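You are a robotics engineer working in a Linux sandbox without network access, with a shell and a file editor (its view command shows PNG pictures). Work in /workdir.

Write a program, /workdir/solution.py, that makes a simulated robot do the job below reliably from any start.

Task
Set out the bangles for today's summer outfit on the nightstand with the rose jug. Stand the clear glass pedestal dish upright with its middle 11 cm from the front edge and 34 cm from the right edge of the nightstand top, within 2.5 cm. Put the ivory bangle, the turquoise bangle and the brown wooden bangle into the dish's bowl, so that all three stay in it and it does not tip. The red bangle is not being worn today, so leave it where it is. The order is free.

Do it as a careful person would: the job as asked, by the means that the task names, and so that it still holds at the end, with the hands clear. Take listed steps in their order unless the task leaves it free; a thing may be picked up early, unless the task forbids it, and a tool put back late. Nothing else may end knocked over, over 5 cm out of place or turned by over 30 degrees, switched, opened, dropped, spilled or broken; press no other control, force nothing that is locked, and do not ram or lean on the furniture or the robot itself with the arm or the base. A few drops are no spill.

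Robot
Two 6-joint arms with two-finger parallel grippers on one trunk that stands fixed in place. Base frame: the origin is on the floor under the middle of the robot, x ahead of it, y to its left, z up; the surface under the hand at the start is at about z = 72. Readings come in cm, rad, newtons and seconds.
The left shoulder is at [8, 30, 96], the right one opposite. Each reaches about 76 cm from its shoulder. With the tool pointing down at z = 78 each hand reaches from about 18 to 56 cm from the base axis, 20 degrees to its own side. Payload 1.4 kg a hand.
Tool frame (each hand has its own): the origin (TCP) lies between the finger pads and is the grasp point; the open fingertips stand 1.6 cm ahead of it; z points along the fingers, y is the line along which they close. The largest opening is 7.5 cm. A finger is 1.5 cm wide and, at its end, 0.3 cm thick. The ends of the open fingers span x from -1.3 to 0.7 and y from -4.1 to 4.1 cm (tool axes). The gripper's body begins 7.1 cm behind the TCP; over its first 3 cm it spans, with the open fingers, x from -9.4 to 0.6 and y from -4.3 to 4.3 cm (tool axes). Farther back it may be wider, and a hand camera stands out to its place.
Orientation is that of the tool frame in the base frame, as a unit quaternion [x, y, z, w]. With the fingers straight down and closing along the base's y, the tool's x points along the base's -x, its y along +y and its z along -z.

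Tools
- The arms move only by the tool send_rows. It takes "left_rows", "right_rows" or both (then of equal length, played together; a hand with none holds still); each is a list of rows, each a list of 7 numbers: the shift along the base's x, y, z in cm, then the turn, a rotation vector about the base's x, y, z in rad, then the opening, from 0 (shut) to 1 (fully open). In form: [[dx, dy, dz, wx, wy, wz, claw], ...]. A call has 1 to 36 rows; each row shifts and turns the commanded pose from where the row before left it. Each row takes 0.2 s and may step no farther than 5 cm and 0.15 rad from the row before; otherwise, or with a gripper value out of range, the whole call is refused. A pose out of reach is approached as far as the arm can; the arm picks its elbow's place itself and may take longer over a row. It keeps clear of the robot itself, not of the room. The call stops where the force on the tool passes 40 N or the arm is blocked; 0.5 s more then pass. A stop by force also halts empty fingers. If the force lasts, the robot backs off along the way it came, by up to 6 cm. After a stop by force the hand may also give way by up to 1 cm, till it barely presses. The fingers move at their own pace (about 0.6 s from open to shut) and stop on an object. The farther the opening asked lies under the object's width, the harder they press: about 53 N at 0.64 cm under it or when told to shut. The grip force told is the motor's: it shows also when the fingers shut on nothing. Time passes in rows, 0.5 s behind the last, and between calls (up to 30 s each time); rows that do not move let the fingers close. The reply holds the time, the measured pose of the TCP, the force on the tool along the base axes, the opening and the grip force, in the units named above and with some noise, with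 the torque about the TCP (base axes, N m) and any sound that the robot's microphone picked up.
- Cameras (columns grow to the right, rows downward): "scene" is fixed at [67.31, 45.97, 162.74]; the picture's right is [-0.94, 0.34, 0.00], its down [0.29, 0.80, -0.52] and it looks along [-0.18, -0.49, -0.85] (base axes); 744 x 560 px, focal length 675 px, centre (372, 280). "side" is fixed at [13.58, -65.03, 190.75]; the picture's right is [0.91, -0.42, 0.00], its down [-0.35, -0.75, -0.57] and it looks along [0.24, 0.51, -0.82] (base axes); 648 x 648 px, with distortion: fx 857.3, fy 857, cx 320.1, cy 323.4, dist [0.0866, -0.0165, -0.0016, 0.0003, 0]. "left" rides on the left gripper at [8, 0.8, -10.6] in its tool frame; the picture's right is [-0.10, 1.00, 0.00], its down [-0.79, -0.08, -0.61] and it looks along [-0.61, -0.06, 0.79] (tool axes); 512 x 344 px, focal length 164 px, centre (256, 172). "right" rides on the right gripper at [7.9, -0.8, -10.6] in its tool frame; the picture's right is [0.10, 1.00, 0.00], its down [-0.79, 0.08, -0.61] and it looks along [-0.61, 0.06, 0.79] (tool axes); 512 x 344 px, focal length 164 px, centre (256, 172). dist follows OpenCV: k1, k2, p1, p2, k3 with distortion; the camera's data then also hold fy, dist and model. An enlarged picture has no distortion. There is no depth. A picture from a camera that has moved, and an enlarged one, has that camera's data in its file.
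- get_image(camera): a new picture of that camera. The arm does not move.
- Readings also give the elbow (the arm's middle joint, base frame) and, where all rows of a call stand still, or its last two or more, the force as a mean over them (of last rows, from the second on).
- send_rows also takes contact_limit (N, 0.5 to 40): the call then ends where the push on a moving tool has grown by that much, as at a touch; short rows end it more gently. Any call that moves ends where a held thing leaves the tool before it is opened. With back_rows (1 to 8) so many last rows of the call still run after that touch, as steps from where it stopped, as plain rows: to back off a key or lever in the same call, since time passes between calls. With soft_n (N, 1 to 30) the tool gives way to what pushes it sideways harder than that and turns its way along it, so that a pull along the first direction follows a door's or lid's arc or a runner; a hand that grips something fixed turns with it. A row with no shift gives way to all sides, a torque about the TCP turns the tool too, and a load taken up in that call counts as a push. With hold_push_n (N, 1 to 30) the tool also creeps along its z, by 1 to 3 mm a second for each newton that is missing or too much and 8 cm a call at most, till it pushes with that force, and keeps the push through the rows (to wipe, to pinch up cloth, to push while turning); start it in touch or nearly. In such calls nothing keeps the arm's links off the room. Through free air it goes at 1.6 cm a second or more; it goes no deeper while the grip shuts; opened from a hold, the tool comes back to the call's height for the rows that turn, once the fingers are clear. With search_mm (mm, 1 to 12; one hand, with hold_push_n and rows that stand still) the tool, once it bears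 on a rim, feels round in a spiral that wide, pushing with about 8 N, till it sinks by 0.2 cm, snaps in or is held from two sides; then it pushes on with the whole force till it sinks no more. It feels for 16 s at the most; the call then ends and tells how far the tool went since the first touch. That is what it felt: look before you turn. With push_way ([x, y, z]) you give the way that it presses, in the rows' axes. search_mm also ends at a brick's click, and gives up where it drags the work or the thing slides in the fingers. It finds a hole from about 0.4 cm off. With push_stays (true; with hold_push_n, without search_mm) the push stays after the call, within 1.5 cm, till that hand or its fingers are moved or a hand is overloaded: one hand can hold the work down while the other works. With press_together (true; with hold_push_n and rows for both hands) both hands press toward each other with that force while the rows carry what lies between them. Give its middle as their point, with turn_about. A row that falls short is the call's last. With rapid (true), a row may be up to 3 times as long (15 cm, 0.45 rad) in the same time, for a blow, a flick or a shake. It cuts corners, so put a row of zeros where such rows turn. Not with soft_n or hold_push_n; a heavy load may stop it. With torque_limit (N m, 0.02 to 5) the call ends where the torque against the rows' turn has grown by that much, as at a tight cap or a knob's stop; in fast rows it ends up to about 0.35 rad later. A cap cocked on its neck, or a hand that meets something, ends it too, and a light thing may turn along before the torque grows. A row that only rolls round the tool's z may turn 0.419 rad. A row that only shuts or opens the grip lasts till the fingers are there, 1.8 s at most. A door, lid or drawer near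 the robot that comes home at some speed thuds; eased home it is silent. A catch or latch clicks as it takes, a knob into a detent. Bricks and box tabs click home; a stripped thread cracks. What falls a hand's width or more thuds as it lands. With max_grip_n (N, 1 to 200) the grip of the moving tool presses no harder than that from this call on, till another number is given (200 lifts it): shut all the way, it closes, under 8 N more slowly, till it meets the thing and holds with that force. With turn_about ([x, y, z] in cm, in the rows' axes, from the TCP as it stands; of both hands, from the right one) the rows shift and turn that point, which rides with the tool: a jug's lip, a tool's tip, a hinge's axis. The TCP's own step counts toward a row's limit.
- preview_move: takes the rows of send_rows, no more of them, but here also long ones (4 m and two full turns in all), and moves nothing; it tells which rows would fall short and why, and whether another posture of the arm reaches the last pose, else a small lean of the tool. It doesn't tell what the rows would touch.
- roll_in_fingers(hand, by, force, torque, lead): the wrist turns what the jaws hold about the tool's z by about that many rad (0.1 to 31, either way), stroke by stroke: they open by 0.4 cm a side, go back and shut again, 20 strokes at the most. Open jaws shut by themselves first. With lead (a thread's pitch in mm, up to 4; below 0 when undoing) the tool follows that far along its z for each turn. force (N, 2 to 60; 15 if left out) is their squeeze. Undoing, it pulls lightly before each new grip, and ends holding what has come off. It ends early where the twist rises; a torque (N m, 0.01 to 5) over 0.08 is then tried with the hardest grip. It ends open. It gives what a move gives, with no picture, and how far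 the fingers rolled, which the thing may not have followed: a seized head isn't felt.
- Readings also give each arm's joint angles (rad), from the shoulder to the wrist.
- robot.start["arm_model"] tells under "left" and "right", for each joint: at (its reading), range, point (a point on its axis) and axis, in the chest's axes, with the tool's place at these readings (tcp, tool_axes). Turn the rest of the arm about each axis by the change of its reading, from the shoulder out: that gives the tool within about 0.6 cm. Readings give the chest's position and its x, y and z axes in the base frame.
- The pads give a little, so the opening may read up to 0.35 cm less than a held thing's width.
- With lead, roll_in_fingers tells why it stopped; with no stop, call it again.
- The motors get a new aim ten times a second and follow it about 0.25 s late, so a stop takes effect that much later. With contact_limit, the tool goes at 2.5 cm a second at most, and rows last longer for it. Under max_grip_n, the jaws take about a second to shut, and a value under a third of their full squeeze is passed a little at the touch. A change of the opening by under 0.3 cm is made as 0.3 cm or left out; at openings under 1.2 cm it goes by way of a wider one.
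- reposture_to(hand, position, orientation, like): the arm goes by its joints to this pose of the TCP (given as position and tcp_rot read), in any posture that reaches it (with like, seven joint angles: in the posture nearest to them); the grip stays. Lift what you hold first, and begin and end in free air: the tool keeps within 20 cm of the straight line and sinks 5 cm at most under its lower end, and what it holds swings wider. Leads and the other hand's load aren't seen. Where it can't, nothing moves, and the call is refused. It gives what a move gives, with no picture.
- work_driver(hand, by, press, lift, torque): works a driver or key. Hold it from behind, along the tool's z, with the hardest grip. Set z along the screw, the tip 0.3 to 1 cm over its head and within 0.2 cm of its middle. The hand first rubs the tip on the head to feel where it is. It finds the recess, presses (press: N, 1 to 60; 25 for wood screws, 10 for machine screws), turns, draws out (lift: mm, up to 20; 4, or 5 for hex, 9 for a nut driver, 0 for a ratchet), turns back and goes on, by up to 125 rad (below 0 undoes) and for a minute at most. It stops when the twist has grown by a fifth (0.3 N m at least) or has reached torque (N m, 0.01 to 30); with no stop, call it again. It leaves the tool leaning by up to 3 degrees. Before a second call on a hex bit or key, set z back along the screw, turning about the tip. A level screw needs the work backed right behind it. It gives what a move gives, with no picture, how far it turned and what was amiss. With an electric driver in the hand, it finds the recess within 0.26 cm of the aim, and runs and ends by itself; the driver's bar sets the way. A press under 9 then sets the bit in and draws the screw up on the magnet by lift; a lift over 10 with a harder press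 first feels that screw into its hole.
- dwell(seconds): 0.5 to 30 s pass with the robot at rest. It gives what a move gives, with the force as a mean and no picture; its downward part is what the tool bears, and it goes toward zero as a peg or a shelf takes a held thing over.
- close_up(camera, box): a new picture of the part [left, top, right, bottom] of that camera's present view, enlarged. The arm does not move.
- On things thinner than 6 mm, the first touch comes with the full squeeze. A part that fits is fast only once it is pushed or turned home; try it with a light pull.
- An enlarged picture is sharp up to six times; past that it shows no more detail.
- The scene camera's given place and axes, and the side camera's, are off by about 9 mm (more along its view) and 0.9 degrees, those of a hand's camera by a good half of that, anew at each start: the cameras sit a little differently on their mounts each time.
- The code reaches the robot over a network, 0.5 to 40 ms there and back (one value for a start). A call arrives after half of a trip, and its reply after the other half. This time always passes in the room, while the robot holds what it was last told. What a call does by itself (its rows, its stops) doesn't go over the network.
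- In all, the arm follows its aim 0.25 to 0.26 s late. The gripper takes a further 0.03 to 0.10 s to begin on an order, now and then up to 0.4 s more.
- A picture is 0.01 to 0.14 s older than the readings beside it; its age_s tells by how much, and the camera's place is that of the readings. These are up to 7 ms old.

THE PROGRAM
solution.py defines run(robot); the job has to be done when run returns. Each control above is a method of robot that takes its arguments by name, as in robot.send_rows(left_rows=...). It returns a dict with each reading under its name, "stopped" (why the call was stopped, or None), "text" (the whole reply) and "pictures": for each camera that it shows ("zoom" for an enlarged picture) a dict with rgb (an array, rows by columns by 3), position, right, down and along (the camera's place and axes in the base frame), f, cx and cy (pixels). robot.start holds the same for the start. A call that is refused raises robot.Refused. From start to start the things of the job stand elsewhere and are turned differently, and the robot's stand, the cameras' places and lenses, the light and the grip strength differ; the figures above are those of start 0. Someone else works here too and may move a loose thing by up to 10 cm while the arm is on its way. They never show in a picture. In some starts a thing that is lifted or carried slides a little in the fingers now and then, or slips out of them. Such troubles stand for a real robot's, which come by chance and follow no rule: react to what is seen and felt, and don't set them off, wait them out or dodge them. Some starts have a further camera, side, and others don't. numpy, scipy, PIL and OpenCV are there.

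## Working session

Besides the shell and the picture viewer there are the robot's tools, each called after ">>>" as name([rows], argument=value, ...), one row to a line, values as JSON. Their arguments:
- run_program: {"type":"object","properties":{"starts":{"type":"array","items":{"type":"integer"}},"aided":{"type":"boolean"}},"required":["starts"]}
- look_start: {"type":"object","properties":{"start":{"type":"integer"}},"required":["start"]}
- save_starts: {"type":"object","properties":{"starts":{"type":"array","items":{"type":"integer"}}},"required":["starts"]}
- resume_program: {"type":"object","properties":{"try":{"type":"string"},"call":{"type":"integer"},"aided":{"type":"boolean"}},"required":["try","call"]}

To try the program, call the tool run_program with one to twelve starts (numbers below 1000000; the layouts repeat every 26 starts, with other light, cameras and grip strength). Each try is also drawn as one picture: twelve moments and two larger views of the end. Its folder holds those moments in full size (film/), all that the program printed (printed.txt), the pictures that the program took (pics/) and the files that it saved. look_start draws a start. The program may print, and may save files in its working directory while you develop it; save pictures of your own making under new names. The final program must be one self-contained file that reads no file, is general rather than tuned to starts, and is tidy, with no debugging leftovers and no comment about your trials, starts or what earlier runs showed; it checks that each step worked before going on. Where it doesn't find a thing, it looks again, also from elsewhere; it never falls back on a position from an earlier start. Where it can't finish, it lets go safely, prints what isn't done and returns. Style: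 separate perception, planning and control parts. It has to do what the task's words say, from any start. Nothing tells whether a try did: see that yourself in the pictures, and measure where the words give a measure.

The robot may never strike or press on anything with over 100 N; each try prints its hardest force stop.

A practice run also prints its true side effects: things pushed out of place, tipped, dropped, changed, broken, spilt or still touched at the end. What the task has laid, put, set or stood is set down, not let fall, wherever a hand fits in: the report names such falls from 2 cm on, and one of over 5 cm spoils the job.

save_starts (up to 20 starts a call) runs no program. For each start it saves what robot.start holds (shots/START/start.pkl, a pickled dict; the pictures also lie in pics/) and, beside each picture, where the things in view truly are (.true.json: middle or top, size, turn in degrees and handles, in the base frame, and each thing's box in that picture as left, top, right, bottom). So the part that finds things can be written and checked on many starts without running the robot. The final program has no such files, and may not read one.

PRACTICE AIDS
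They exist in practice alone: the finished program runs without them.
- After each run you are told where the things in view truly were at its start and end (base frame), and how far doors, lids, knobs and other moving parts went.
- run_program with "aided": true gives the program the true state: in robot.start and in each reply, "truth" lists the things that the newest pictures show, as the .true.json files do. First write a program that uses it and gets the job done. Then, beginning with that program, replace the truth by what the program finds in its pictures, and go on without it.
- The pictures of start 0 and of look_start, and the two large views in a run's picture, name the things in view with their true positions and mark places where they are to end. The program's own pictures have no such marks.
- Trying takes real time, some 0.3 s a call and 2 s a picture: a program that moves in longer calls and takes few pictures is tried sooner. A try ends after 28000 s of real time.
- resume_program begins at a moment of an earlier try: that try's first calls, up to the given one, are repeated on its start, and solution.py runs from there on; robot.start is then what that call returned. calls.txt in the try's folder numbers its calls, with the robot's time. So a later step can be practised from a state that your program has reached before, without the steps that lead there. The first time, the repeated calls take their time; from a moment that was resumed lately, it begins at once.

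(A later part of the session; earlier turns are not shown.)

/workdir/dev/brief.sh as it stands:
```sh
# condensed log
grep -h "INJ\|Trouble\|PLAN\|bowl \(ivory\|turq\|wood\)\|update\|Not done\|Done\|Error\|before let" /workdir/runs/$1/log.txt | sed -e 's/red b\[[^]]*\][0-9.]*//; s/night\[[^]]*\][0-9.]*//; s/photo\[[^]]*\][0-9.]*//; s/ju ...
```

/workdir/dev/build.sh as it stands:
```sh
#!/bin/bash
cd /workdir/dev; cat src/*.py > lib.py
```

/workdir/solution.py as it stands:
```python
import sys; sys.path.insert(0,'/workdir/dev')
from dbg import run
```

```bash
cd /workdir/dev; sh brief.sh 033_start218; sed -n 1,60p /workdir/runs/033_start218/log.txt | cut -c1-220; ls /workdir/runs/033_start218 | head -30
```

```text
[25 21s] update 9 views; woode[45.4 31.2]0.85 turqu[39.9 13. ]0.88 ivory[ 40.7 -11.6]0.93 dish[68. -1.8]0.70 bowl [] missing [] dish_err 21.34
[25 21s] PLAN dish dish right 0.8 0.85 1.0 6.0
[34 48s] Trouble: the dish is not where it was
[45 60s] update 4 views; woode[45.4 31.2]0.87 turqu[39.9 13. ]0.85 ivory[ 40.7 -11.6]0.93 dish[67. 1.]0.62 bowl [] missing [] dish_err 20.11
[45 60s] PLAN dish dish right 1.0 0.85 1.0 5.9
[128 120s] before let go [47.34 1.5 72.17] tilt 1.0 TRUE [47.3, 1.6, 78.6] 3
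[141 134s] update 4 views; woode[45.4 31.2]0.87 turqu[39.9 13. ]0.86 ivory[ 40.7 -11.6]0.93 dish[47.8 1.7]0.65 bowl [] missing [] dish_err 0.99
[141 134s] PLAN ivory ivory right 0.54 0.0 1.0 12.7 [47.79 1.69 84.36]
[182 170s] before let go [47.95 1.53 84.39] tilt 0.0 TRUE [47.7, 1.8, 84.4] 0
[187 174s] bowl ivory True (([ 0.04, 0.05, 11.09]), 1) TRUE [47.6, 1.9, 83.1] 1
[198 185s] update 4 views; woode[45.4 31.2]0.86 turqu[39.9 13.1]0.86 dish[47.8 1.7]0.71 bowl ['ivory'] missing [] dish_err 1.01
[198 185s] PLAN turquoise turquoise left 0.42 0.0 1.0 10.0 [47.8 1.7 84.39]
[241 222s] before let go [47.61 1.35 84.39] tilt 0.1 TRUE [47.4, 1.6, 84.4] 0
[246 226s] bowl turquoise True (([-0.22, -0.33, 12.05]), 1) TRUE [47.4, 1.6, 84.1] 1
[257 236s] update 4 views; woode[45.4 31.2]0.85 dish[47.8 1.7]0.70 bowl ['ivory', 'turquoise'] missing [] dish_err 1.02
[257 236s] PLAN wooden wooden left 0.42 0.0 1.0 10.2 [47.8 1.71 85.32]
[301 276s] before let go [47.88 1.82 85.37] tilt 0.2 TRUE [47.7, 2.1, 85.6] 0
[306 281s] bowl wooden True (([ 0.06, 0.21, 13.11]), 1) TRUE [47.7, 2.1, 85.1] 1
[317 291s] update 4 views; dish[47.8 1.7]0.71 bowl ['ivory', 'turquoise', 'wooden'] missing [] dish_err 1.02
[317 291s] Done.
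[8 6s] mount [ 0.07 -0.06 -0.16] 0.74
[17 15s] mount [ 0.17 -0.02 -0.49] 0.73
[25 21s] update 9 views; woode[45.4 31.2]0.85 turqu[39.9 13. ]0.88 ivory[ 40.7 -11.6]0.93 red b[ 42.  -23.2]0.89 night[ 35.7 -32.7]0.74 photo[57.1  8.5]0.85 jug[ 64.5 -20.8]0.53 lamp[62.9 25.7]0.54 dish[68.  -1.8]0.70 bo
[25 21s]   way [64.7 -5.6 85.5] [ 58.3 -11.1  85.5] [ 51.2 -11.1  85.5] [46.4 -5.  85.5] cost 86 clear 1.5
[25 21s]   way [65.2 -5.9 85.3] [ 58.9 -11.4  85.3] [ 51.8 -11.4  85.3] [47.1 -5.3 85.3] cost 85 clear 1.5
[25 21s]   way [64.5 -5.3 85.3] [ 59.3 -10.8  85.3] [ 53.4 -12.   85.3] [47.4 -7.2 85.3] cost 69 clear 1.5
[25 21s]   way [65.5 -6.2 85.5] [ 59.2 -10.7  85.5] [ 53.3 -11.9  85.5] [47.3 -7.2 85.5] cost 123 clear 0.8
[25 21s]   way [66.1 -6.4 85.3] [ 59.8 -10.9  85.3] [ 53.9 -12.1  85.3] [48.  -5.  85.3] cost 124 clear 0.8
[25 21s]   way [67.1 -6.7 85.3] [ 58.4 -11.1  85.3] [ 52.5 -11.1  85.3] [47.1 -3.7 85.4] cost 197 clear 0.4
[25 21s] PLAN dish dish right 0.8 0.85 1.0 6.0
[28 42s]   way [ 35.  -23.2 100.5] [ 39.5 -19.1  96.6] [ 45.6 -14.3  93. ] [52.9 -9.5 90.7] cost 33 clear 5.8
[30 46s]   locate tool [56.92 -7.06 89.52] err [-0.31 -0.42  0.3 ] [-0.6 -2.2 -0.4] gap 3.58
[31 46s] track dish True [68.   -1.83 71.92] 0.61 cam [-0.28 -0.3  -0.23] [ 0.5 -0.7  0.2] TRUE [68.0, -1.5, 78.4] 0
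[33 48s]   locate tool [60.03 -6.4  87.32] err [-0.61 -0.32  0.24] [-0.8 -2.5  0.9] gap 3.58
[34 48s] track dish False [68.   -1.83 71.92] 0.06 cam [-0.54 -0.15 -0.39] [-0.1 -1.3  0.9] TRUE [67.0, 1.3, 78.4] 0
[34 48s] Trouble: the dish is not where it was
[35 51s]   way [55.1 -6.7 90.4] [ 50.  -11.9  95.1] [ 44.  -16.7  98.6] [ 36.9 -21.4  99.8] cost 30 clear 6.9
[38 57s]   way [ 32.3  35.1 100.1] [ 34.5  27.2 100. ] cost 13 clear 14.2
[45 60s] update 4 views; woode[45.4 31.2]0.87 turqu[39.9 13. ]0.85 ivory[ 40.7 -11.6]0.93 red b[ 42.  -23.2]0.89 night[ 35.7 -32.7]0.72 photo[57.1  8.5]0.83 jug[ 64.5 -20.8]0.51 lamp[62.9 25.7]0.53 dish[67.  1.]0.62 bowl
[45 60s]   way [66.3 -3.9 85.3] [63.5 -8.5 85.3] [ 55.1 -12.   85.3] [50.3 -8.5 85.3] cost 297 clear 0.1
[45 60s]   way [64.7 -3.5 85.6] [61.9 -9.  85.6] [ 53.4 -12.6  85.6] [47.4 -5.3 85.6] cost 169 clear 0.1
[45 60s]   way [65.3 -3.7 85.3] [62.5 -9.1 85.3] [ 54.1 -12.8  85.3] [48.1 -5.5 85.3] cost 169 clear 0.1
[45 60s]   way [67.3 -3.9 85.3] [65.7 -7.3 85.3] [57.3 -9.7 85.3] [51.3 -8.5 85.3] cost 340 clear 0.1
[45 60s]   way [63.8 -2.9 85.6] [62.2 -8.9 85.6] [ 53.8 -12.4  85.6] [47.7 -7.7 85.6] cost 141 clear 0.1
[45 60s]   way [64.4 -3.2 85.3] [64.  -8.8 85.3] [ 55.6 -12.5  85.3] [ 49.6 -10.   85.3] cost 139 clear 0.1
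[45 60s] PLAN dish dish right 1.0 0.85 1.0 5.9
[48 66s]   way [ 35.4 -22.9 100.4] [ 39.9 -18.9  96.6] [ 46.  -14.1  93.1] [53.4 -9.2 90.7] cost 33 clear 5.3
[51 71s]   locate tool [57.36 -6.67 89.26] err [-0.22 -0.29  0.14] [-0.8 -2.4 -1. ] gap 3.58
[52 71s] track dish True [67.    1.   71.96] 0.61 cam [-0.14 -0.13 -0.27] [ 0.3 -0.3 -0.5] TRUE [67.0, 1.3, 78.4] 0
[54 73s]   locate tool [60.55 -5.27 87.28] err [-0.23 -0.23  0.21] [-0.7 -2.3 -1.2] gap 3.58
[55 73s] track dish True [67.    1.   71.96] 0.61 cam [-0.02  0.11  0.06] [ 0.  -0.  -0.2] TRUE [67.0, 1.3, 78.4] 0
[57 74s]   locate tool [61.74 -4.78 86.48] err [-0.24 -0.03  0.19] [-0.8 -2.3 -0.8] gap 3.58
[58 74s] track dish True [67.    1.   71.96] 0.60 cam [-0.03  0.1  -0.02] [-0.1 -0.   0.4] TRUE [67.0, 1.3, 78.4] 0
[60 76s]   locate tool [63.05 -4.22 85.61] err [-0.28  0.05  0.26] [-1.1 -2.3 -0.6] gap 3.58
[61 76s] track dish True [67.    1.   71.96] 0.56 cam [-0.06  0.06  0.01] [-0.3 -0.1  0.1] TRUE [67.0, 1.3, 78.4] 0
[63 77s]   locate tool [64.21 -4.09 84.77] err [-0.24  0.02  0.24] [-0.8 -2.  -0.6] gap 3.58
[64 77s] track dish True [67.    1.   71.96] 0.56 cam [ 0.12 -0.1   0.17] [0.4 0.6 0.1] TRUE [67.0, 1.3, 78.4] 0
[66 78s]   locate tool [65.33 -3.75 83.89] err [-0.13 -0.16  0.23] [-1.  -1.9 -1.2] gap 3.58
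[67 78s] track dish True [67.    1.   71.96] 0.55 cam [ 0.04 -0.03 -0.07] [-0.2 -0.2 -0.6] TRUE [67.0, 1.3, 78.4] 0
[74 86s] held 0.49 [ 9.18 -2.19  9.03] d [ 0.17  0.3  -0.2 ] lean 2.5 TRUE [66.5, 1.4, 79.9] 3
[78 86s] glance [] woode[45.4 31.2]0.85 turqu[39.9 13. ]0.74 ivory[ 40.7 -11.6]0.93 cpu 0.7 TRUE [66.5, 1.4, 79.9] 3
[78 86s] pinched tool [65.47 -3.64 85.75] err [-0.16 -0.18  0.23] [-0.9 -2.  -1.1] gap 0.39 TRUE [66.5, 1.4, 79.9] 3
[78 86s]   way [66.1 -3.5 85.6] [63.3 -9.  85.6] [ 54.9 -12.6  85.6] [48.9 -5.3 85.6] cost 198 clear 0.0
[81 90s]   locate tool [67.02 -3.95 85.66] err [-0.06 -0.2   0.28] [-1.5 -2.9 -1. ] gap 0.39
[82 90s] held 0.53 [ 9.18 -2.2   9.05] d [ 0.   -0.01  0.02] lean 0.2 TRUE [67.7, 1.1, 79.8] 1
[86 93s]   locate tool [66.81 -5.39 85.7 ] err [-0.17 -0.34  0.31] [-0.5 -3.4 -0.6] gap 0.39
[87 93s] held 0.58 [ 9.17 -2.2   9.06] d [-0.01 -0.01  0.01] lean 0.0 TRUE [67.5, -0.1, 79.7] 1
[89 95s]   locate tool [65.74 -7.64 85.43] err [-0.22 -0.22  0.23] [-0.4 -3.4 -0.4] gap 0.39
[90 95s] held 0.55 [ 9.17 -2.21  9.07] d [ 0.   -0.    0.01] lean 0.1 TRUE [66.2, -2.4, 79.4] 2
[92 97s]   locate tool [63.26 -8.99 85.4 ] err [-0.27 -0.15  0.05] [-1.1 -3.  -0.7] gap 0.39
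[93 97s] held 0.54 [ 9.17 -2.21  9.07] d [-0. -0.  0.] lean 0.1 TRUE [63.7, -3.9, 79.6] 2
[95 99s]   locate tool [ 61.14 -10.23  85.65] err [-0.07 -0.17 -0.03] [-1.2 -1.8  0.2] gap 0.39
[96 99s] held 0.52 [ 9.17 -2.21  9.07] d [0. 0. 0.] lean 0.0 TRUE [61.3, -5.0, 80.0] 1
[98 101s]   locate tool [ 58.39 -11.43  85.98] err [-0.14 -0.12  0.04] [-1.  -1.9 -0.7] gap 0.39
[99 101s] held 0.53 [ 9.17 -2.2   9.06] d [-0.01  0.01 -0.02] lean 0.3 TRUE [58.7, -6.2, 80.4] 1
[101 102s]   locate tool [ 56.03 -12.57  85.7 ] err [-0.12 -0.17  0.05] [-1.  -2.  -0.7] gap 0.39
[102 102s] held 0.52 [ 9.15 -2.2   9.  ] d [-0.01  0.   -0.06] lean 0.5 TRUE [56.3, -7.3, 80.1] 1
[104 104s]   locate tool [ 54.89 -12.95  85.58] err [-0.05 -0.42  0.04] [-1.  -2.3 -0.9] gap 0.39
[105 104s] held 0.46 [ 9.15 -2.2   8.98] d [-0.   -0.01 -0.01] lean 0.0 TRUE [55.2, -7.8, 80.0] 1
[107 106s]   locate tool [ 52.49 -11.65  85.48] err [-0.11 -0.46 -0.  ] [-0.8 -2.3 -1. ] gap 0.39
calls.txt
film
film.png
log.txt
moves.txt
pics
printed.txt
rec_bowl_187.pkl
rec_bowl_246.pkl
rec_bowl_306.pkl
rec_held_074.pkl
rec_held_082.pkl
rec_held_087.pkl
rec_held_090.pkl
rec_held_093.pkl
rec_held_096.pkl
rec_held_099.pkl
rec_held_102.pkl
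rec_held_105.pkl
rec_held_108.pkl
rec_held_111.pkl
rec_held_114.pkl
rec_held_117.pkl
rec_held_120.pkl
rec_held_165.pkl
rec_held_173.pkl
rec_held_177.pkl
rec_held_181.pkl
rec_held_224.pkl
rec_held_232.pkl
```

```bash
cd /workdir/dev; echo '{}' > inject.json; sh build.sh; python -c "import lib, dbg"; awk 'length>120' lib.py; python -m pyflakes lib.py 2>/dev/null; cp lib.py /workdir/solution.py; cp lib.py fallback_v8.py; rm -rf src_v8; cp -r src src_v8; md5sum /workdir/solution.py; wc -l /workdir/solution.py; grep -n "truth\|open(\|pickle\|start[0-9]" /workdir/solution.py; df -h /workdir | tail -1
```

```text
55eb2dc139ceafb8788f8f33b902c78a  /workdir/solution.py
1352 /workdir/solution.py
/dev/vda        252G   12G   71G  14% /
```

>>> run_program(starts=[300,301,302,303,304,305,306,307,308,309,310,311])

```text
start 300: the program ran to its end; ended at 258 s after 292 calls; force stops 0; side effects: none; picture: runs/034_start300/film.png
truly, at the start (base frame, cm): glass pedestal dish middle [63.0, -6.5, 78.4], turned -90.0 degrees; right nightstand top top [40.0, -0.5, 72.0], turned -90.0 degrees; ivory bangle middle [35.9, -16.4, 72.5], turned -34.0 degrees; turquoise bangle middle [35.2, 12.0, 72.5], turned 115.0 degrees; wooden bangle middle [38.7, 26.0, 72.5], turned 50.0 degrees; red bangle middle [37.0, -28.0, 72.6], turned -90.0 degrees; dried petal ball middle [59.5, -25.5, 84.8], turned -90.0 degrees; rose jug middle [60.1, -27.1, 79.0], turned -70.0 degrees; lace doily middle [55.5, -25.5, 72.0], its own corners [[50.0, -15.2, 72.1], [45.2, -31.0, 72.1], [65.8, -31.0, 72.1], [65.9, -20.0, 72.1]], 100% lying open; right bedside lamp middle [57.8, 20.9, 89.4], turned -90.0 degrees; white octagonal photo frame middle [56.6, 3.4, 81.5], turned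 -93.0 degrees; right felt-lined drawer middle [48.3, -0.5, 64.1], slid to 0.0 (shut 0.0, open 27.0); right pull-out tray middle [52.8, -0.5, 58.3], slid to 0.0 (shut 0.0, open 26.0)
truly, at the end (base frame, cm): glass pedestal dish middle [42.3, -3.0, 78.4], turned -69.0 degrees; right nightstand top top [40.0, -0.5, 72.0], turned -90.0 degrees; ivory bangle middle [42.2, -2.9, 83.1], turned -42.0 degrees; glass compote top [42.3, -3.0, 80.9], turned -69.0 degrees; turquoise bangle middle [42.2, -3.3, 84.1], turned 105.0 degrees; wooden bangle middle [42.3, -3.0, 85.1], turned 15.0 degrees; red bangle middle [37.0, -28.0, 72.6], turned -90.0 degrees; dried petal ball middle [59.5, -25.5, 84.8], turned -90.0 degrees; right bedside lamp middle [57.8, 20.9, 89.4], turned -90.0 degrees; rose jug middle [60.1, -27.1, 79.0], turned -70.0 degrees; white octagonal photo frame middle [56.6, 3.4, 81.5], turned -93.0 degrees; lace doily middle [55.5, -25.5, 72.0], its own corners [[50.0, -15.2, 72.1], [45.2, -31.0, 72.1], [65.8, -31.0, 72.1], [65.9, -20.0, 72.1]], 100% lying open; right felt-lined drawer middle [48.3, -0.5, 64.1], slid to 0.0 (shut 0.0, open 27.0)
truly, parts that move: right felt-lined drawer slides from 0 (shut) to 270 (open) mm: 0 at the start, 0 to 0 on the way, 0 at the end; right pull-out tray slides from 0 (shut) to 260 (open) mm: 0 at the start, 0 to 0 on the way, 0 at the end; upper right bedside drawer slides from 0 (shut) to 300 (open) mm: 0 at the start, 0 to 0 on the way, 0 at the end
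Done.

start 301: the program ran to its end; ended at 258 s after 292 calls; force stops 0; side effects: none; picture: runs/034_start301/film.png
truly, at the start (base frame, cm): glass pedestal dish middle [63.0, -11.5, 78.4], turned -90.0 degrees; right nightstand top top [40.0, -5.5, 72.0], turned -90.0 degrees; ivory bangle middle [34.1, -23.1, 72.5], turned -92.0 degrees; glass compote top [63.0, -11.5, 80.9], turned -90.0 degrees; turquoise bangle middle [35.5, 9.4, 72.5], turned 90.0 degrees; wooden bangle middle [38.2, 23.2, 72.5], turned 56.0 degrees; red bangle middle [37.0, -33.0, 72.6], turned -90.0 degrees; dried petal ball middle [59.5, -30.5, 84.8], turned -90.0 degrees; rose jug middle [60.1, -32.1, 79.0], turned -70.0 degrees; lace doily middle [55.5, -30.5, 72.0], its own corners [[50.0, -20.2, 72.1], [45.2, -36.0, 72.1], [65.8, -36.0, 72.1], [65.9, -25.0, 72.1]], 100% lying open; right bedside lamp middle [57.8, 15.9, 89.4], turned -90.0 degrees; white octagonal photo frame middle [56.6, -1.6, 81.5], turned -93.0 degrees; right felt-lined drawer middle [48.3, -5.5, 64.1], slid to 0.0 (shut 0.0, open 27.0); right pull-out tray middle [52.8, -5.5, 58.3], slid to 0.0 (shut 0.0, open 26.0)
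truly, at the end (base frame, cm): glass pedestal dish middle [42.5, -7.8, 78.4], turned -68.0 degrees; right nightstand top top [40.0, -5.5, 72.0], turned -90.0 degrees; ivory bangle middle [42.5, -7.9, 83.1], turned -100.0 degrees; glass compote top [42.5, -7.8, 80.9], turned -68.0 degrees; turquoise bangle middle [42.3, -7.8, 84.1], turned 78.0 degrees; wooden bangle middle [42.4, -7.7, 85.1], turned 24.0 degrees; red bangle middle [37.0, -33.0, 72.6], turned -90.0 degrees; dried petal ball middle [59.5, -30.5, 84.8], turned -90.0 degrees; right bedside lamp middle [57.8, 15.9, 89.4], turned -90.0 degrees; rose jug middle [60.1, -32.1, 79.0], turned -70.0 degrees; white octagonal photo frame middle [56.6, -1.6, 81.5], turned -93.0 degrees; lace doily middle [55.5, -30.5, 72.0], its own corners [[50.0, -20.2, 72.1], [45.2, -36.0, 72.1], [65.8, -36.0, 72.1], [65.9, -25.0, 72.1]], 100% lying open; right lamp switch middle [64.2, 11.4, 77.1], turned to 12.0 degrees (shut -12.0, open 12.0); right felt-lined drawer middle [48.3, -5.5, 64.1], slid to 0.0 (shut 0.0, open 27.0)
truly, parts that move: right felt-lined drawer slides from 0 (shut) to 270 (open) mm: 0 at the start, 0 to 0 on the way, 0 at the end; right pull-out tray slides from 0 (shut) to 260 (open) mm: 0 at the start, 0 to 0 on the way, 0 at the end; right lamp switch turns from -12 (shut) to 12 (open) degrees: 12 at the start, 12 to 12 on the way, 12 at the end; upper right bedside drawer slides from 0 (shut) to 300 (open) mm: 0 at the start, 0 to 0 on the way, 0 at the end
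Done.

start 302: the program ran to its end; ended at 265 s after 292 calls; force stops 0; side effects: none; picture: runs/034_start302/film.png
truly, at the start (base frame, cm): glass pedestal dish middle [63.0, -1.5, 78.4], turned -90.0 degrees; right nightstand top top [40.0, 4.5, 72.0], turned -90.0 degrees; ivory bangle middle [35.8, -12.3, 72.5], turned 87.0 degrees; glass compote top [63.0, -1.5, 80.9], turned -90.0 degrees; turquoise bangle middle [36.5, 12.2, 72.5], turned -177.0 degrees; wooden bangle middle [37.3, 24.0, 72.5], turned -58.0 degrees; red bangle middle [37.0, -23.0, 72.6], turned -90.0 degrees; dried petal ball middle [59.5, -20.5, 84.8], turned -90.0 degrees; rose jug middle [60.1, -22.1, 79.0], turned -70.0 degrees; lace doily middle [55.5, -20.5, 72.0], its own corners [[50.0, -10.2, 72.1], [45.2, -26.0, 72.1], [65.8, -26.0, 72.1], [65.9, -15.0, 72.1]], 100% lying open; right bedside lamp middle [57.8, 25.9, 89.4], turned -90.0 degrees; white octagonal photo frame middle [56.6, 8.4, 81.5], turned -93.0 degrees; right felt-lined drawer middle [48.3, 4.5, 64.1], slid to 0.0 (shut 0.0, open 27.0)
truly, at the end (base frame, cm): glass pedestal dish middle [42.5, 2.0, 78.4], turned -65.0 degrees; right nightstand top top [40.0, 4.5, 72.0], turned -90.0 degrees; ivory bangle middle [42.5, 2.0, 83.1], turned 78.0 degrees; glass compote top [42.5, 2.0, 80.9], turned -65.0 degrees; turquoise bangle middle [42.7, 1.9, 84.1], turned 173.0 degrees; wooden bangle middle [42.4, 2.0, 85.1], turned -82.0 degrees; red bangle middle [37.0, -23.0, 72.6], turned -90.0 degrees; dried petal ball middle [59.5, -20.5, 84.8], turned -90.0 degrees; right bedside lamp middle [57.8, 25.9, 89.4], turned -90.0 degrees; white octagonal photo frame middle [56.6,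 8.4, 81.5], turned -93.0 degrees; rose jug middle [60.1, -22.1, 79.0], turned -70.0 degrees; lace doily middle [55.5, -20.5, 72.0], its own corners [[50.0, -10.2, 72.1], [45.2, -26.0, 72.1], [65.8, -26.0, 72.1], [65.9, -15.0, 72.1]], 100% lying open; right lamp switch middle [64.2, 21.4, 77.1], turned to 12.0 degrees (shut -12.0, open 12.0); right felt-lined drawer middle [48.3, 4.5, 64.1], slid to 0.0 (shut 0.0, open 27.0)
truly, parts that move: right felt-lined drawer slides from 0 (shut) to 270 (open) mm: 0 at the start, 0 to 0 on the way, 0 at the end; right lamp switch turns from -12 (shut) to 12 (open) degrees: 12 at the start, 12 to 12 on the way, 12 at the end; right pull-out tray slides from 0 (shut) to 260 (open) mm: 0 at the start, 0 to 0 on the way, 0 at the end; upper right bedside drawer slides from 0 (shut) to 300 (open) mm: 0 at the start, 0 to 0 on the way, 0 at the end
Done.

start 303: the program ran to its end; ended at 268 s after 296 calls; force stops 0; side effects: none; picture: runs/034_start303/film.png
truly, at the start (base frame, cm): glass pedestal dish middle [73.0, -1.5, 78.4], turned -90.0 degrees; right nightstand top top [50.0, 4.5, 72.0], turned -90.0 degrees; ivory bangle middle [44.0, -12.8, 72.5], turned 84.0 degrees; glass compote top [73.0, -1.5, 80.9], turned -90.0 degrees; turquoise bangle middle [52.1, 14.6, 72.5], turned 178.0 degrees; wooden bangle middle [45.6, 26.4, 72.5], turned -127.0 degrees; red bangle middle [47.0, -23.0, 72.6], turned -90.0 degrees; right bedside lamp middle [67.8, 25.9, 89.4], turned -90.0 degrees; dried petal ball middle [69.5, -20.5, 84.8], turned -90.0 degrees; lace doily middle [65.5, -20.5, 72.0], its own corners [[60.0, -10.2, 72.1], [55.2, -26.0, 72.1], [75.8, -26.0, 72.1], [75.9, -15.0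, 72.1]], 100% lying open; rose jug middle [70.1, -22.1, 79.0], turned -70.0 degrees; white octagonal photo frame middle [66.6, 8.4, 81.5], turned -93.0 degrees; right lamp switch middle [74.2, 21.4, 77.1], turned to 12.0 degrees (shut -12.0, open 12.0); right felt-lined drawer middle [58.3, 4.5, 64.1], slid to 0.0 (shut 0.0, open 27.0)
truly, at the end (base frame, cm): glass pedestal dish middle [52.2, 2.2, 78.4], turned -63.0 degrees; right nightstand top top [50.0, 4.5, 72.0], turned -90.0 degrees; ivory bangle middle [52.3, 1.9, 83.1], turned 91.0 degrees; glass compote top [52.2, 2.2, 80.9], turned -63.0 degrees; turquoise bangle middle [52.1, 2.4, 84.0], turned 140.0 degrees; wooden bangle middle [52.0, 2.4, 85.0], turned -153.0 degrees; red bangle middle [47.0, -23.0, 72.6], turned -90.0 degrees; right bedside lamp middle [67.8, 25.9, 89.4], turned -90.0 degrees; white octagonal photo frame middle [66.6, 8.4, 81.5], turned -93.0 degrees; dried petal ball middle [69.5, -20.5, 84.8], turned -90.0 degrees; rose jug middle [70.1, -22.1, 79.0], turned -70.0 degrees; lace doily middle [65.5, -20.5, 72.0], its own corners [[60.0, -10.2, 72.1], [55.2, -26.0, 72.1], [75.8, -26.0, 72.1], [75.9, -15.0, 72.1]], 100% lying open
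truly, parts that move: right lamp switch turns from -12 (shut) to 12 (open) degrees: 12 at the start, 12 to 12 on the way, 12 at the end; right felt-lined drawer slides from 0 (shut) to 270 (open) mm: 0 at the start, 0 to 0 on the way, 0 at the end; right pull-out tray slides from 0 (shut) to 260 (open) mm: 0 at the start, 0 to 0 on the way, 0 at the end; upper right bedside drawer slides from 0 (shut) to 300 (open) mm: 0 at the start, 0 to 0 on the way, 0 at the end
Done.

start 304: the program ran to its end; ended at 266 s after 294 calls; force stops 0; side effects: none; picture: runs/034_start304/film.png
truly, at the start (base frame, cm): glass pedestal dish middle [68.0, -1.5, 78.4], turned -90.0 degrees; right nightstand top top [45.0, 4.5, 72.0], turned -90.0 degrees; ivory bangle middle [43.6, -12.4, 72.5], turned 81.0 degrees; glass compote top [68.0, -1.5, 80.9], turned -90.0 degrees; turquoise bangle middle [40.4, 12.5, 72.5], turned 96.0 degrees; wooden bangle middle [45.5, 38.1, 72.5], turned -178.0 degrees; red bangle middle [42.0, -23.0, 72.6], turned -90.0 degrees; dried petal ball middle [64.5, -20.5, 84.8], turned -90.0 degrees; lace doily middle [60.5, -20.5, 72.0], its own corners [[55.0, -10.2, 72.1], [50.2, -26.0, 72.1], [70.8, -26.0, 72.1], [70.9, -15.0, 72.1]], 100% lying open; rose jug middle [65.1, -22.1, 79.0], turned -70.0 degrees; right bedside lamp middle [62.8, 25.9, 89.4], turned -90.0 degrees; white octagonal photo frame middle [61.6, 8.4, 81.5], turned -93.0 degrees; right lamp switch middle [69.2, 21.4, 77.1], turned to 12.0 degrees (shut -12.0, open 12.0); right felt-lined drawer middle [53.3, 4.5, 64.1], slid to 0.0 (shut 0.0, open 27.0)
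truly, at the end (base frame, cm): glass pedestal dish middle [47.6, 2.1, 78.4], turned -70.0 degrees; right nightstand top top [45.0, 4.5, 72.0], turned -90.0 degrees; ivory bangle middle [47.7, 2.1, 83.1], turned 77.0 degrees; glass compote top [47.6, 2.1, 80.9], turned -70.0 degrees; turquoise bangle middle [47.5, 2.1, 84.1], turned 71.0 degrees; wooden bangle middle [47.5, 2.1, 85.1], turned 137.0 degrees; red bangle middle [42.0, -23.0, 72.6], turned -90.0 degrees; dried petal ball middle [64.5, -20.5, 84.8], turned -90.0 degrees; right bedside lamp middle [62.8, 25.9, 89.4], turned -90.0 degrees; white octagonal photo frame middle [61.6, 8.4, 81.5], turned -93.0 degrees; rose jug middle [65.1, -22.1, 79.0], turned -70.0 degrees; lace doily middle [60.5, -20.5, 72.0], its own corners [[55.0, -10.2, 72.1], [50.2, -26.0, 72.1], [70.8, -26.0, 72.1], [70.9, -15.0, 72.1]], 100% lying open; right lamp switch middle [69.2, 21.4, 77.1], turned to 12.0 degrees (shut -12.0, open 12.0); right felt-lined drawer middle [53.3, 4.5, 64.1], slid to 0.0 (shut 0.0, open 27.0)
truly, parts that move: right lamp switch turns from -12 (shut) to 12 (open) degrees: 12 at the start, 12 to 12 on the way, 12 at the end; right felt-lined drawer slides from 0 (shut) to 270 (open) mm: 0 at the start, 0 to 0 on the way, 0 at the end; right pull-out tray slides from 0 (shut) to 260 (open) mm: 0 at the start, 0 to 0 on the way, 0 at the end; upper right bedside drawer slides from 0 (shut) to 300 (open) mm: 0 at the start, 0 to 0 on the way, 0 at the end
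Done.

start 305: the program ran to its end; ended at 268 s after 297 calls; force stops 0; side effects: none; picture: runs/034_start305/film.png
truly, at the start (base frame, cm): glass pedestal dish middle [68.0, -6.5, 78.4], turned -90.0 degrees; right nightstand top top [45.0, -0.5, 72.0], turned -90.0 degrees; ivory bangle middle [41.1, -15.3, 72.5], turned 112.0 degrees; glass compote top [68.0, -6.5, 80.9], turned -90.0 degrees; turquoise bangle middle [42.1, 7.4, 72.5], turned -93.0 degrees; wooden bangle middle [44.7, 17.3, 72.5], turned -93.0 degrees; red bangle middle [42.0, -28.0, 72.6], turned -90.0 degrees; dried petal ball middle [64.5, -25.5, 84.8], turned -90.0 degrees; right bedside lamp middle [62.8, 20.9, 89.4], turned -90.0 degrees; lace doily middle [60.5, -25.5, 72.0], its own corners [[55.0, -15.2, 72.1], [50.2, -31.0, 72.1], [70.8, -31.0, 72.1], [70.9, -20.0, 72.1]], 100% lying open; rose jug middle [65.1, -27.1, 79.0], turned -70.0 degrees; white octagonal photo frame middle [61.6, 3.4, 81.5], turned -93.0 degrees; right lamp switch middle [69.2, 16.4, 77.1], turned to 12.0 degrees (shut -12.0, open 12.0); right felt-lined drawer middle [53.3, -0.5, 64.1], slid to 0.0 (shut 0.0, open 27.0)
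truly, at the end (base frame, cm): glass pedestal dish middle [47.6, -2.9, 78.4], turned -67.0 degrees; right nightstand top top [45.0, -0.5, 72.0], turned -90.0 degrees; ivory bangle middle [47.2, -2.7, 83.1], turned 97.0 degrees; glass compote top [47.6, -2.9, 80.9], turned -67.0 degrees; turquoise bangle middle [47.6, -3.2, 84.0], turned -105.0 degrees; wooden bangle middle [47.5, -2.8, 85.1], turned -117.0 degrees; red bangle middle [42.0, -28.0, 72.6], turned -90.0 degrees; dried petal ball middle [64.5, -25.5, 84.8], turned -90.0 degrees; right bedside lamp middle [62.8, 20.9, 89.4], turned -90.0 degrees; white octagonal photo frame middle [61.6, 3.4, 81.5], turned -93.0 degrees; rose jug middle [65.1, -27.1, 79.0], turned -70.0 degrees; lace doily middle [60.5, -25.5, 72.0], its own corners [[55.0, -15.2, 72.1], [50.2, -31.0, 72.1], [70.8, -31.0, 72.1], [70.9, -20.0, 72.1]], 100% lying open; right lamp switch middle [69.2, 16.4, 77.1], turned to 12.0 degrees (shut -12.0, open 12.0)
truly, parts that move: right lamp switch turns from -12 (shut) to 12 (open) degrees: 12 at the start, 12 to 12 on the way, 12 at the end; right felt-lined drawer slides from 0 (shut) to 270 (open) mm: 0 at the start, 0 to 0 on the way, 0 at the end; right pull-out tray slides from 0 (shut) to 260 (open) mm: 0 at the start, 0 to 0 on the way, 0 at the end; upper right bedside drawer slides from 0 (shut) to 300 (open) mm: 0 at the start, 0 to 0 on the way, 0 at the end
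Done.

start 306: the program ran to its end; ended at 285 s after 303 calls; force stops 0; side effects: none; picture: runs/034_start306/film.png
truly, at the start (base frame, cm): glass pedestal dish middle [73.0, -11.5, 78.4], turned -90.0 degrees; right nightstand top top [50.0, -5.5, 72.0], turned -90.0 degrees; ivory bangle middle [44.1, -21.5, 72.5], turned 84.0 degrees; glass compote top [73.0, -11.5, 80.9], turned -90.0 degrees; turquoise bangle middle [45.8, 7.7, 72.5], turned -103.0 degrees; wooden bangle middle [47.4, 24.2, 72.5], turned -2.0 degrees; red bangle middle [47.0, -33.0, 72.6], turned -90.0 degrees; dried petal ball middle [69.5, -30.5, 84.8], turned -90.0 degrees; lace doily middle [65.5, -30.5, 72.0], its own corners [[60.0, -20.2, 72.1], [55.2, -36.0, 72.1], [75.8, -36.0, 72.1], [75.9, -25.0, 72.1]], 100% lying open; rose jug middle [70.1, -32.1, 79.0], turned -70.0 degrees; right bedside lamp middle [67.8, 15.9, 89.4], turned -90.0 degrees; white octagonal photo frame middle [66.6, -1.6, 81.5], turned -93.0 degrees; right felt-lined drawer middle [58.3, -5.5, 64.1], slid to 0.0 (shut 0.0, open 27.0); right lamp switch middle [74.2, 11.4, 77.1], turned to 12.0 degrees (shut -12.0, open 12.0)
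truly, at the end (base frame, cm): glass pedestal dish middle [52.7, -8.0, 78.4], turned -77.0 degrees; right nightstand top top [50.0, -5.5, 72.0], turned -90.0 degrees; ivory bangle middle [52.6, -8.2, 83.1], turned 74.0 degrees; glass compote top [52.7, -8.0, 80.9], turned -77.0 degrees; turquoise bangle middle [52.8, -8.1, 84.1], turned -121.0 degrees; wooden bangle middle [52.4, -7.6, 85.1], turned -27.0 degrees; red bangle middle [47.0, -33.0, 72.6], turned -90.0 degrees; right bedside lamp middle [67.8, 15.9, 89.4], turned -90.0 degrees; dried petal ball middle [69.5, -30.5, 84.8], turned -90.0 degrees; white octagonal photo frame middle [66.6, -1.6, 81.5], turned -93.0 degrees; rose jug middle [70.1, -32.1, 79.0], turned -70.0 degrees; lace doily middle [65.5, -30.5, 72.0], its own corners [[60.0, -20.2, 72.1], [55.2, -36.0, 72.1], [75.8, -36.0, 72.1], [75.9, -25.0, 72.1]], 100% lying open
truly, parts that move: right felt-lined drawer slides from 0 (shut) to 270 (open) mm: 0 at the start, 0 to 0 on the way, 0 at the end; right lamp switch turns from -12 (shut) to 12 (open) degrees: 12 at the start, 12 to 12 on the way, 12 at the end; right pull-out tray slides from 0 (shut) to 260 (open) mm: 0 at the start, 0 to 0 on the way, 0 at the end; upper right bedside drawer slides from 0 (shut) to 300 (open) mm: 0 at the start, 0 to 0 on the way, 0 at the end
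Done.

start 307: the program ran to its end; ended at 271 s after 294 calls; force stops 0; side effects: none; picture: runs/034_start307/film.png
truly, at the start (base frame, cm): glass pedestal dish middle [68.0, -11.5, 78.4], turned -90.0 degrees; right nightstand top top [45.0, -5.5, 72.0], turned -90.0 degrees; ivory bangle middle [42.1, -20.1, 72.5], turned -166.0 degrees; glass compote top [68.0, -11.5, 80.9], turned -90.0 degrees; turquoise bangle middle [40.8, 4.0, 72.5], turned 146.0 degrees; wooden bangle middle [43.9, 17.9, 72.5], turned 135.0 degrees; red bangle middle [42.0, -33.0, 72.6], turned -90.0 degrees; dried petal ball middle [64.5, -30.5, 84.8], turned -90.0 degrees; lace doily middle [60.5, -30.5, 72.0], its own corners [[55.0, -20.2, 72.1], [50.2, -36.0, 72.1], [70.8, -36.0, 72.1], [70.9, -25.0, 72.1]], 100% lying open; rose jug middle [65.1, -32.1, 79.0], turned -70.0 degrees; right bedside lamp middle [62.8, 15.9, 89.4], turned -90.0 degrees; white octagonal photo frame middle [61.6, -1.6, 81.5], turned -93.0 degrees; right lamp switch middle [69.2, 11.4, 77.1], turned to 12.0 degrees (shut -12.0, open 12.0); right felt-lined drawer middle [53.3, -5.5, 64.1], slid to 0.0 (shut 0.0, open 27.0); right pull-out tray middle [57.8, -5.5, 58.3], slid to 0.0 (shut 0.0, open 26.0)
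truly, at the end (base frame, cm): glass pedestal dish middle [47.4, -7.9, 78.4], turned -73.0 degrees; right nightstand top top [45.0, -5.5, 72.0], turned -90.0 degrees; ivory bangle middle [47.4, -7.7, 83.1], turned -153.0 degrees; glass compote top [47.4, -7.9, 80.9], turned -73.0 degrees; turquoise bangle middle [47.8, -8.1, 84.0], turned 133.0 degrees; wooden bangle middle [47.2, -7.8, 85.1], turned 122.0 degrees; red bangle middle [42.0, -33.0, 72.6], turned -90.0 degrees; dried petal ball middle [64.5, -30.5, 84.8], turned -90.0 degrees; right bedside lamp middle [62.8, 15.9, 89.4], turned -90.0 degrees; rose jug middle [65.1, -32.1, 79.0], turned -70.0 degrees; white octagonal photo frame middle [61.6, -1.6, 81.5], turned -93.0 degrees; lace doily middle [60.5, -30.5, 72.0], its own corners [[55.0, -20.2, 72.1], [50.2, -36.0, 72.1], [70.8, -36.0, 72.1], [70.9, -25.0, 72.1]], 100% lying open; right lamp switch middle [69.2, 11.4, 77.1], turned to 12.0 degrees (shut -12.0, open 12.0); right felt-lined drawer middle [53.3, -5.5, 64.1], slid to 0.0 (shut 0.0, open 27.0)
truly, parts that move: right lamp switch turns from -12 (shut) to 12 (open) degrees: 12 at the start, 12 to 12 on the way, 12 at the end; right felt-lined drawer slides from 0 (shut) to 270 (open) mm: 0 at the start, 0 to 0 on the way, 0 at the end; right pull-out tray slides from 0 (shut) to 260 (open) mm: 0 at the start, 0 to 0 on the way, 0 at the end; upper right bedside drawer slides from 0 (shut) to 300 (open) mm: 0 at the start, 0 to 0 on the way, 0 at the end
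Done.

start 308: the program ran to its end; ended at 311 s after 336 calls; force stops 0; side effects: none; picture: runs/034_start308/film.png
truly, at the start (base frame, cm): glass pedestal dish middle [68.0, -6.5, 78.4], turned -90.0 degrees; right nightstand top top [45.0, -0.5, 72.0], turned -90.0 degrees; ivory bangle middle [41.9, -18.1, 72.5], turned -1.0 degrees; glass compote top [68.0, -6.5, 80.9], turned -90.0 degrees; turquoise bangle middle [41.4, 9.1, 72.5], turned -86.0 degrees; wooden bangle middle [42.0, 22.4, 72.5], turned -94.0 degrees; red bangle middle [42.0, -28.0, 72.6], turned -90.0 degrees; dried petal ball middle [64.5, -25.5, 84.8], turned -90.0 degrees; right bedside lamp middle [62.8, 20.9, 89.4], turned -90.0 degrees; lace doily middle [60.5, -25.5, 72.0], its own corners [[55.0, -15.2, 72.1], [50.2, -31.0, 72.1], [70.8, -31.0, 72.1], [70.9, -20.0, 72.1]], 100% lying open; rose jug middle [65.1, -27.1, 79.0], turned -70.0 degrees; white octagonal photo frame middle [61.6, 3.4, 81.5], turned -93.0 degrees; right lamp switch middle [69.2, 16.4, 77.1], turned to 12.0 degrees (shut -12.0, open 12.0); right felt-lined drawer middle [53.3, -0.5, 64.1], slid to 0.0 (shut 0.0, open 27.0)
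truly, at the end (base frame, cm): glass pedestal dish middle [47.5, -2.8, 78.4], turned -71.0 degrees; right nightstand top top [45.0, -0.5, 72.0], turned -90.0 degrees; ivory bangle middle [47.4, -2.9, 83.1], turned -2.0 degrees; glass compote top [47.5, -2.8, 80.9], turned -71.0 degrees; turquoise bangle middle [46.9, -2.5, 84.1], turned -84.0 degrees; wooden bangle middle [46.3, -2.2, 85.1], turned -110.0 degrees; red bangle middle [42.0, -28.0, 72.6], turned -90.0 degrees; dried petal ball middle [64.5, -25.5, 84.8], turned -90.0 degrees; right bedside lamp middle [62.8, 20.9, 89.4], turned -90.0 degrees; white octagonal photo frame middle [61.6, 3.4, 81.5], turned -93.0 degrees; rose jug middle [65.1, -27.1, 79.0], turned -70.0 degrees; lace doily middle [60.5, -25.5, 72.0], its own corners [[55.0, -15.2, 72.1], [50.2, -31.0, 72.1], [70.8, -31.0, 72.1], [70.9, -20.0, 72.1]], 100% lying open; right lamp switch middle [69.2, 16.4, 77.1], turned to 12.0 degrees (shut -12.0, open 12.0)
truly, parts that move: right lamp switch turns from -12 (shut) to 12 (open) degrees: 12 at the start, 12 to 12 on the way, 12 at the end; right felt-lined drawer slides from 0 (shut) to 270 (open) mm: 0 at the start, 0 to 0 on the way, 0 at the end; right pull-out tray slides from 0 (shut) to 260 (open) mm: 0 at the start, 0 to 0 on the way, 0 at the end; upper right bedside drawer slides from 0 (shut) to 300 (open) mm: 0 at the start, 0 to 0 on the way, 0 at the end
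Not done: the turquoise bangle was not found

start 309: the program ran to its end; ended at 261 s after 297 calls; force stops 0; side effects: none; picture: runs/034_start309/film.png
truly, at the start (base frame, cm): glass pedestal dish middle [68.0, -6.5, 78.4], turned -90.0 degrees; right nightstand top top [45.0, -0.5, 72.0], turned -90.0 degrees; ivory bangle middle [40.4, -15.0, 72.5], turned -7.0 degrees; glass compote top [68.0, -6.5, 80.9], turned -90.0 degrees; turquoise bangle middle [42.6, 8.9, 72.5], turned 75.0 degrees; wooden bangle middle [45.8, 25.1, 72.5], turned 117.0 degrees; red bangle middle [42.0, -28.0, 72.6], turned -90.0 degrees; dried petal ball middle [64.5, -25.5, 84.8], turned -90.0 degrees; right bedside lamp middle [62.8, 20.9, 89.4], turned -90.0 degrees; lace doily middle [60.5, -25.5, 72.0], its own corners [[55.0, -15.2, 72.1], [50.2, -31.0, 72.1], [70.8, -31.0, 72.1], [70.9, -20.0, 72.1]], 100% lying open; rose jug middle [65.1, -27.1, 79.0], turned -70.0 degrees; white octagonal photo frame middle [61.6, 3.4, 81.5], turned -93.0 degrees; right lamp switch middle [69.2, 16.4, 77.1], turned to 12.0 degrees (shut -12.0, open 12.0); right felt-lined drawer middle [53.3, -0.5, 64.1], slid to 0.0 (shut 0.0, open 27.0)
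truly, at the end (base frame, cm): glass pedestal dish middle [47.4, -2.9, 78.4], turned -70.0 degrees; right nightstand top top [45.0, -0.5, 72.0], turned -90.0 degrees; ivory bangle middle [47.3, -2.7, 83.1], turned -3.0 degrees; turquoise bangle middle [47.3, -3.3, 84.0], turned 71.0 degrees; wooden bangle middle [47.3, -3.0, 85.1], turned 86.0 degrees; red bangle middle [42.0, -28.0, 72.6], turned -90.0 degrees; dried petal ball middle [64.5, -25.5, 84.8], turned -90.0 degrees; right bedside lamp middle [62.8, 20.9, 89.4], turned -90.0 degrees; white octagonal photo frame middle [61.6, 3.4, 81.5], turned -93.0 degrees; rose jug middle [65.1, -27.1, 79.0], turned -70.0 degrees; lace doily middle [60.5, -25.5, 72.0], its own corners [[55.0, -15.2, 72.1], [50.2, -31.0, 72.1], [70.8, -31.0, 72.1], [70.9, -20.0, 72.1]], 100% lying open; right lamp switch middle [69.2, 16.4, 77.1], turned to 12.0 degrees (shut -12.0, open 12.0)
truly, parts that move: right lamp switch turns from -12 (shut) to 12 (open) degrees: 12 at the start, 12 to 12 on the way, 12 at the end; right felt-lined drawer slides from 0 (shut) to 270 (open) mm: 0 at the start, 0 to 0 on the way, 0 at the end; right pull-out tray slides from 0 (shut) to 260 (open) mm: 0 at the start, 0 to 0 on the way, 0 at the end; upper right bedside drawer slides from 0 (shut) to 300 (open) mm: 0 at the start, 0 to 0 on the way, 0 at the end
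Done.

start 310: the program ran to its end; ended at 272 s after 301 calls; force stops 0; side effects: none; picture: runs/034_start310/film.png
truly, at the start (base frame, cm): glass pedestal dish middle [68.0, -6.5, 78.4], turned -90.0 degrees; right nightstand top top [45.0, -0.5, 72.0], turned -90.0 degrees; ivory bangle middle [39.6, -16.1, 72.5], turned 90.0 degrees; glass compote top [68.0, -6.5, 80.9], turned -90.0 degrees; turquoise bangle middle [45.2, 12.6, 72.5], turned -106.0 degrees; wooden bangle middle [42.3, 29.0, 72.5], turned 44.0 degrees; red bangle middle [42.0, -28.0, 72.6], turned -90.0 degrees; dried petal ball middle [64.5, -25.5, 84.8], turned -90.0 degrees; right bedside lamp middle [62.8, 20.9, 89.4], turned -90.0 degrees; lace doily middle [60.5, -25.5, 72.0], its own corners [[55.0, -15.2, 72.1], [50.2, -31.0, 72.1], [70.8, -31.0, 72.1], [70.9, -20.0, 72.1]], 100% lying open; rose jug middle [65.1, -27.1, 79.0], turned -70.0 degrees; white octagonal photo frame middle [61.6, 3.4, 81.5], turned -93.0 degrees; right felt-lined drawer middle [53.3, -0.5, 64.1], slid to 0.0 (shut 0.0, open 27.0)
truly, at the end (base frame, cm): glass pedestal dish middle [47.5, -3.3, 78.4], turned -71.0 degrees; right nightstand top top [45.0, -0.5, 72.0], turned -90.0 degrees; ivory bangle middle [47.3, -3.2, 83.1], turned 77.0 degrees; glass compote top [47.5, -3.3, 80.9], turned -71.0 degrees; turquoise bangle middle [47.3, -3.4, 84.1], turned -136.0 degrees; wooden bangle middle [47.5, -3.4, 85.1], turned 10.0 degrees; red bangle middle [42.0, -28.0, 72.6], turned -90.0 degrees; dried petal ball middle [64.5, -25.5, 84.8], turned -90.0 degrees; right bedside lamp middle [62.8, 20.9, 89.4], turned -90.0 degrees; white octagonal photo frame middle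 [61.6, 3.4, 81.5], turned -93.0 degrees; rose jug middle [65.1, -27.1, 79.0], turned -70.0 degrees; lace doily middle [60.5, -25.5, 72.0], its own corners [[55.0, -15.2, 72.1], [50.2, -31.0, 72.1], [70.8, -31.0, 72.1], [70.9, -20.0, 72.1]], 100% lying open
truly, parts that move: right felt-lined drawer slides from 0 (shut) to 270 (open) mm: 0 at the start, 0 to 0 on the way, 0 at the end; right pull-out tray slides from 0 (shut) to 260 (open) mm: 0 at the start, 0 to 0 on the way, 0 at the end; upper right bedside drawer slides from 0 (shut) to 300 (open) mm: 0 at the start, 0 to 0 on the way, 0 at the end
Done.

start 311: the program ran to its end; ended at 267 s after 291 calls; force stops 0; side effects: none; picture: runs/034_start311/film.png
truly, at the start (base frame, cm): glass pedestal dish middle [68.0, -6.5, 78.4], turned -90.0 degrees; right nightstand top top [45.0, -0.5, 72.0], turned -90.0 degrees; ivory bangle middle [38.5, -15.9, 72.5], turned -89.0 degrees; glass compote top [68.0, -6.5, 80.9], turned -90.0 degrees; turquoise bangle middle [40.3, 8.9, 72.5], turned 179.0 degrees; wooden bangle middle [41.1, 23.4, 72.5], turned 105.0 degrees; red bangle middle [42.0, -28.0, 72.6], turned -90.0 degrees; dried petal ball middle [64.5, -25.5, 84.8], turned -90.0 degrees; right bedside lamp middle [62.8, 20.9, 89.4], turned -90.0 degrees; lace doily middle [60.5, -25.5, 72.0], its own corners [[55.0, -15.2, 72.1], [50.2, -31.0, 72.1], [70.8, -31.0, 72.1], [70.9, -20.0, 72.1]], 100% lying open; rose jug middle [65.1, -27.1, 79.0], turned -70.0 degrees; white octagonal photo frame middle [61.6, 3.4, 81.5], turned -93.0 degrees; right lamp switch middle [69.2, 16.4, 77.1], turned to 12.0 degrees (shut -12.0, open 12.0); right felt-lined drawer middle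 [53.3, -0.5, 64.1], slid to 0.0 (shut 0.0, open 27.0)
truly, at the end (base frame, cm): glass pedestal dish middle [47.6, -3.0, 78.4], turned -64.0 degrees; right nightstand top top [45.0, -0.5, 72.0], turned -90.0 degrees; ivory bangle middle [47.6, -3.0, 83.1], turned -80.0 degrees; glass compote top [47.6, -3.0, 80.9], turned -64.0 degrees; turquoise bangle middle [47.3, -2.9, 84.1], turned 174.0 degrees; wooden bangle middle [47.6, -3.1, 85.1], turned 79.0 degrees; red bangle middle [42.0, -28.0, 72.6], turned -90.0 degrees; dried petal ball middle [64.5, -25.5, 84.8], turned -90.0 degrees; right bedside lamp middle [62.8, 20.9, 89.4], turned -90.0 degrees; white octagonal photo frame middle [61.6, 3.4, 81.5], turned -93.0 degrees; rose jug middle [65.1, -27.1, 79.0], turned -70.0 degrees; lace doily middle [60.5, -25.5, 72.0], its own corners [[55.0, -15.2, 72.1], [50.2, -31.0, 72.1], [70.8, -31.0, 72.1], [70.9, -20.0, 72.1]], 100% lying open; right lamp switch middle [69.2, 16.4, 77.1], turned to 12.0 degrees (shut -12.0, open 12.0)
truly, parts that move: right lamp switch turns from -12 (shut) to 12 (open) degrees: 12 at the start, 12 to 12 on the way, 12 at the end; right felt-lined drawer slides from 0 (shut) to 270 (open) mm: 0 at the start, 0 to 0 on the way, 0 at the end; right pull-out tray slides from 0 (shut) to 260 (open) mm: 0 at the start, 0 to 0 on the way, 0 at the end; upper right bedside drawer slides from 0 (shut) to 300 (open) mm: 0 at the start, 0 to 0 on the way, 0 at the end
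Done.
```

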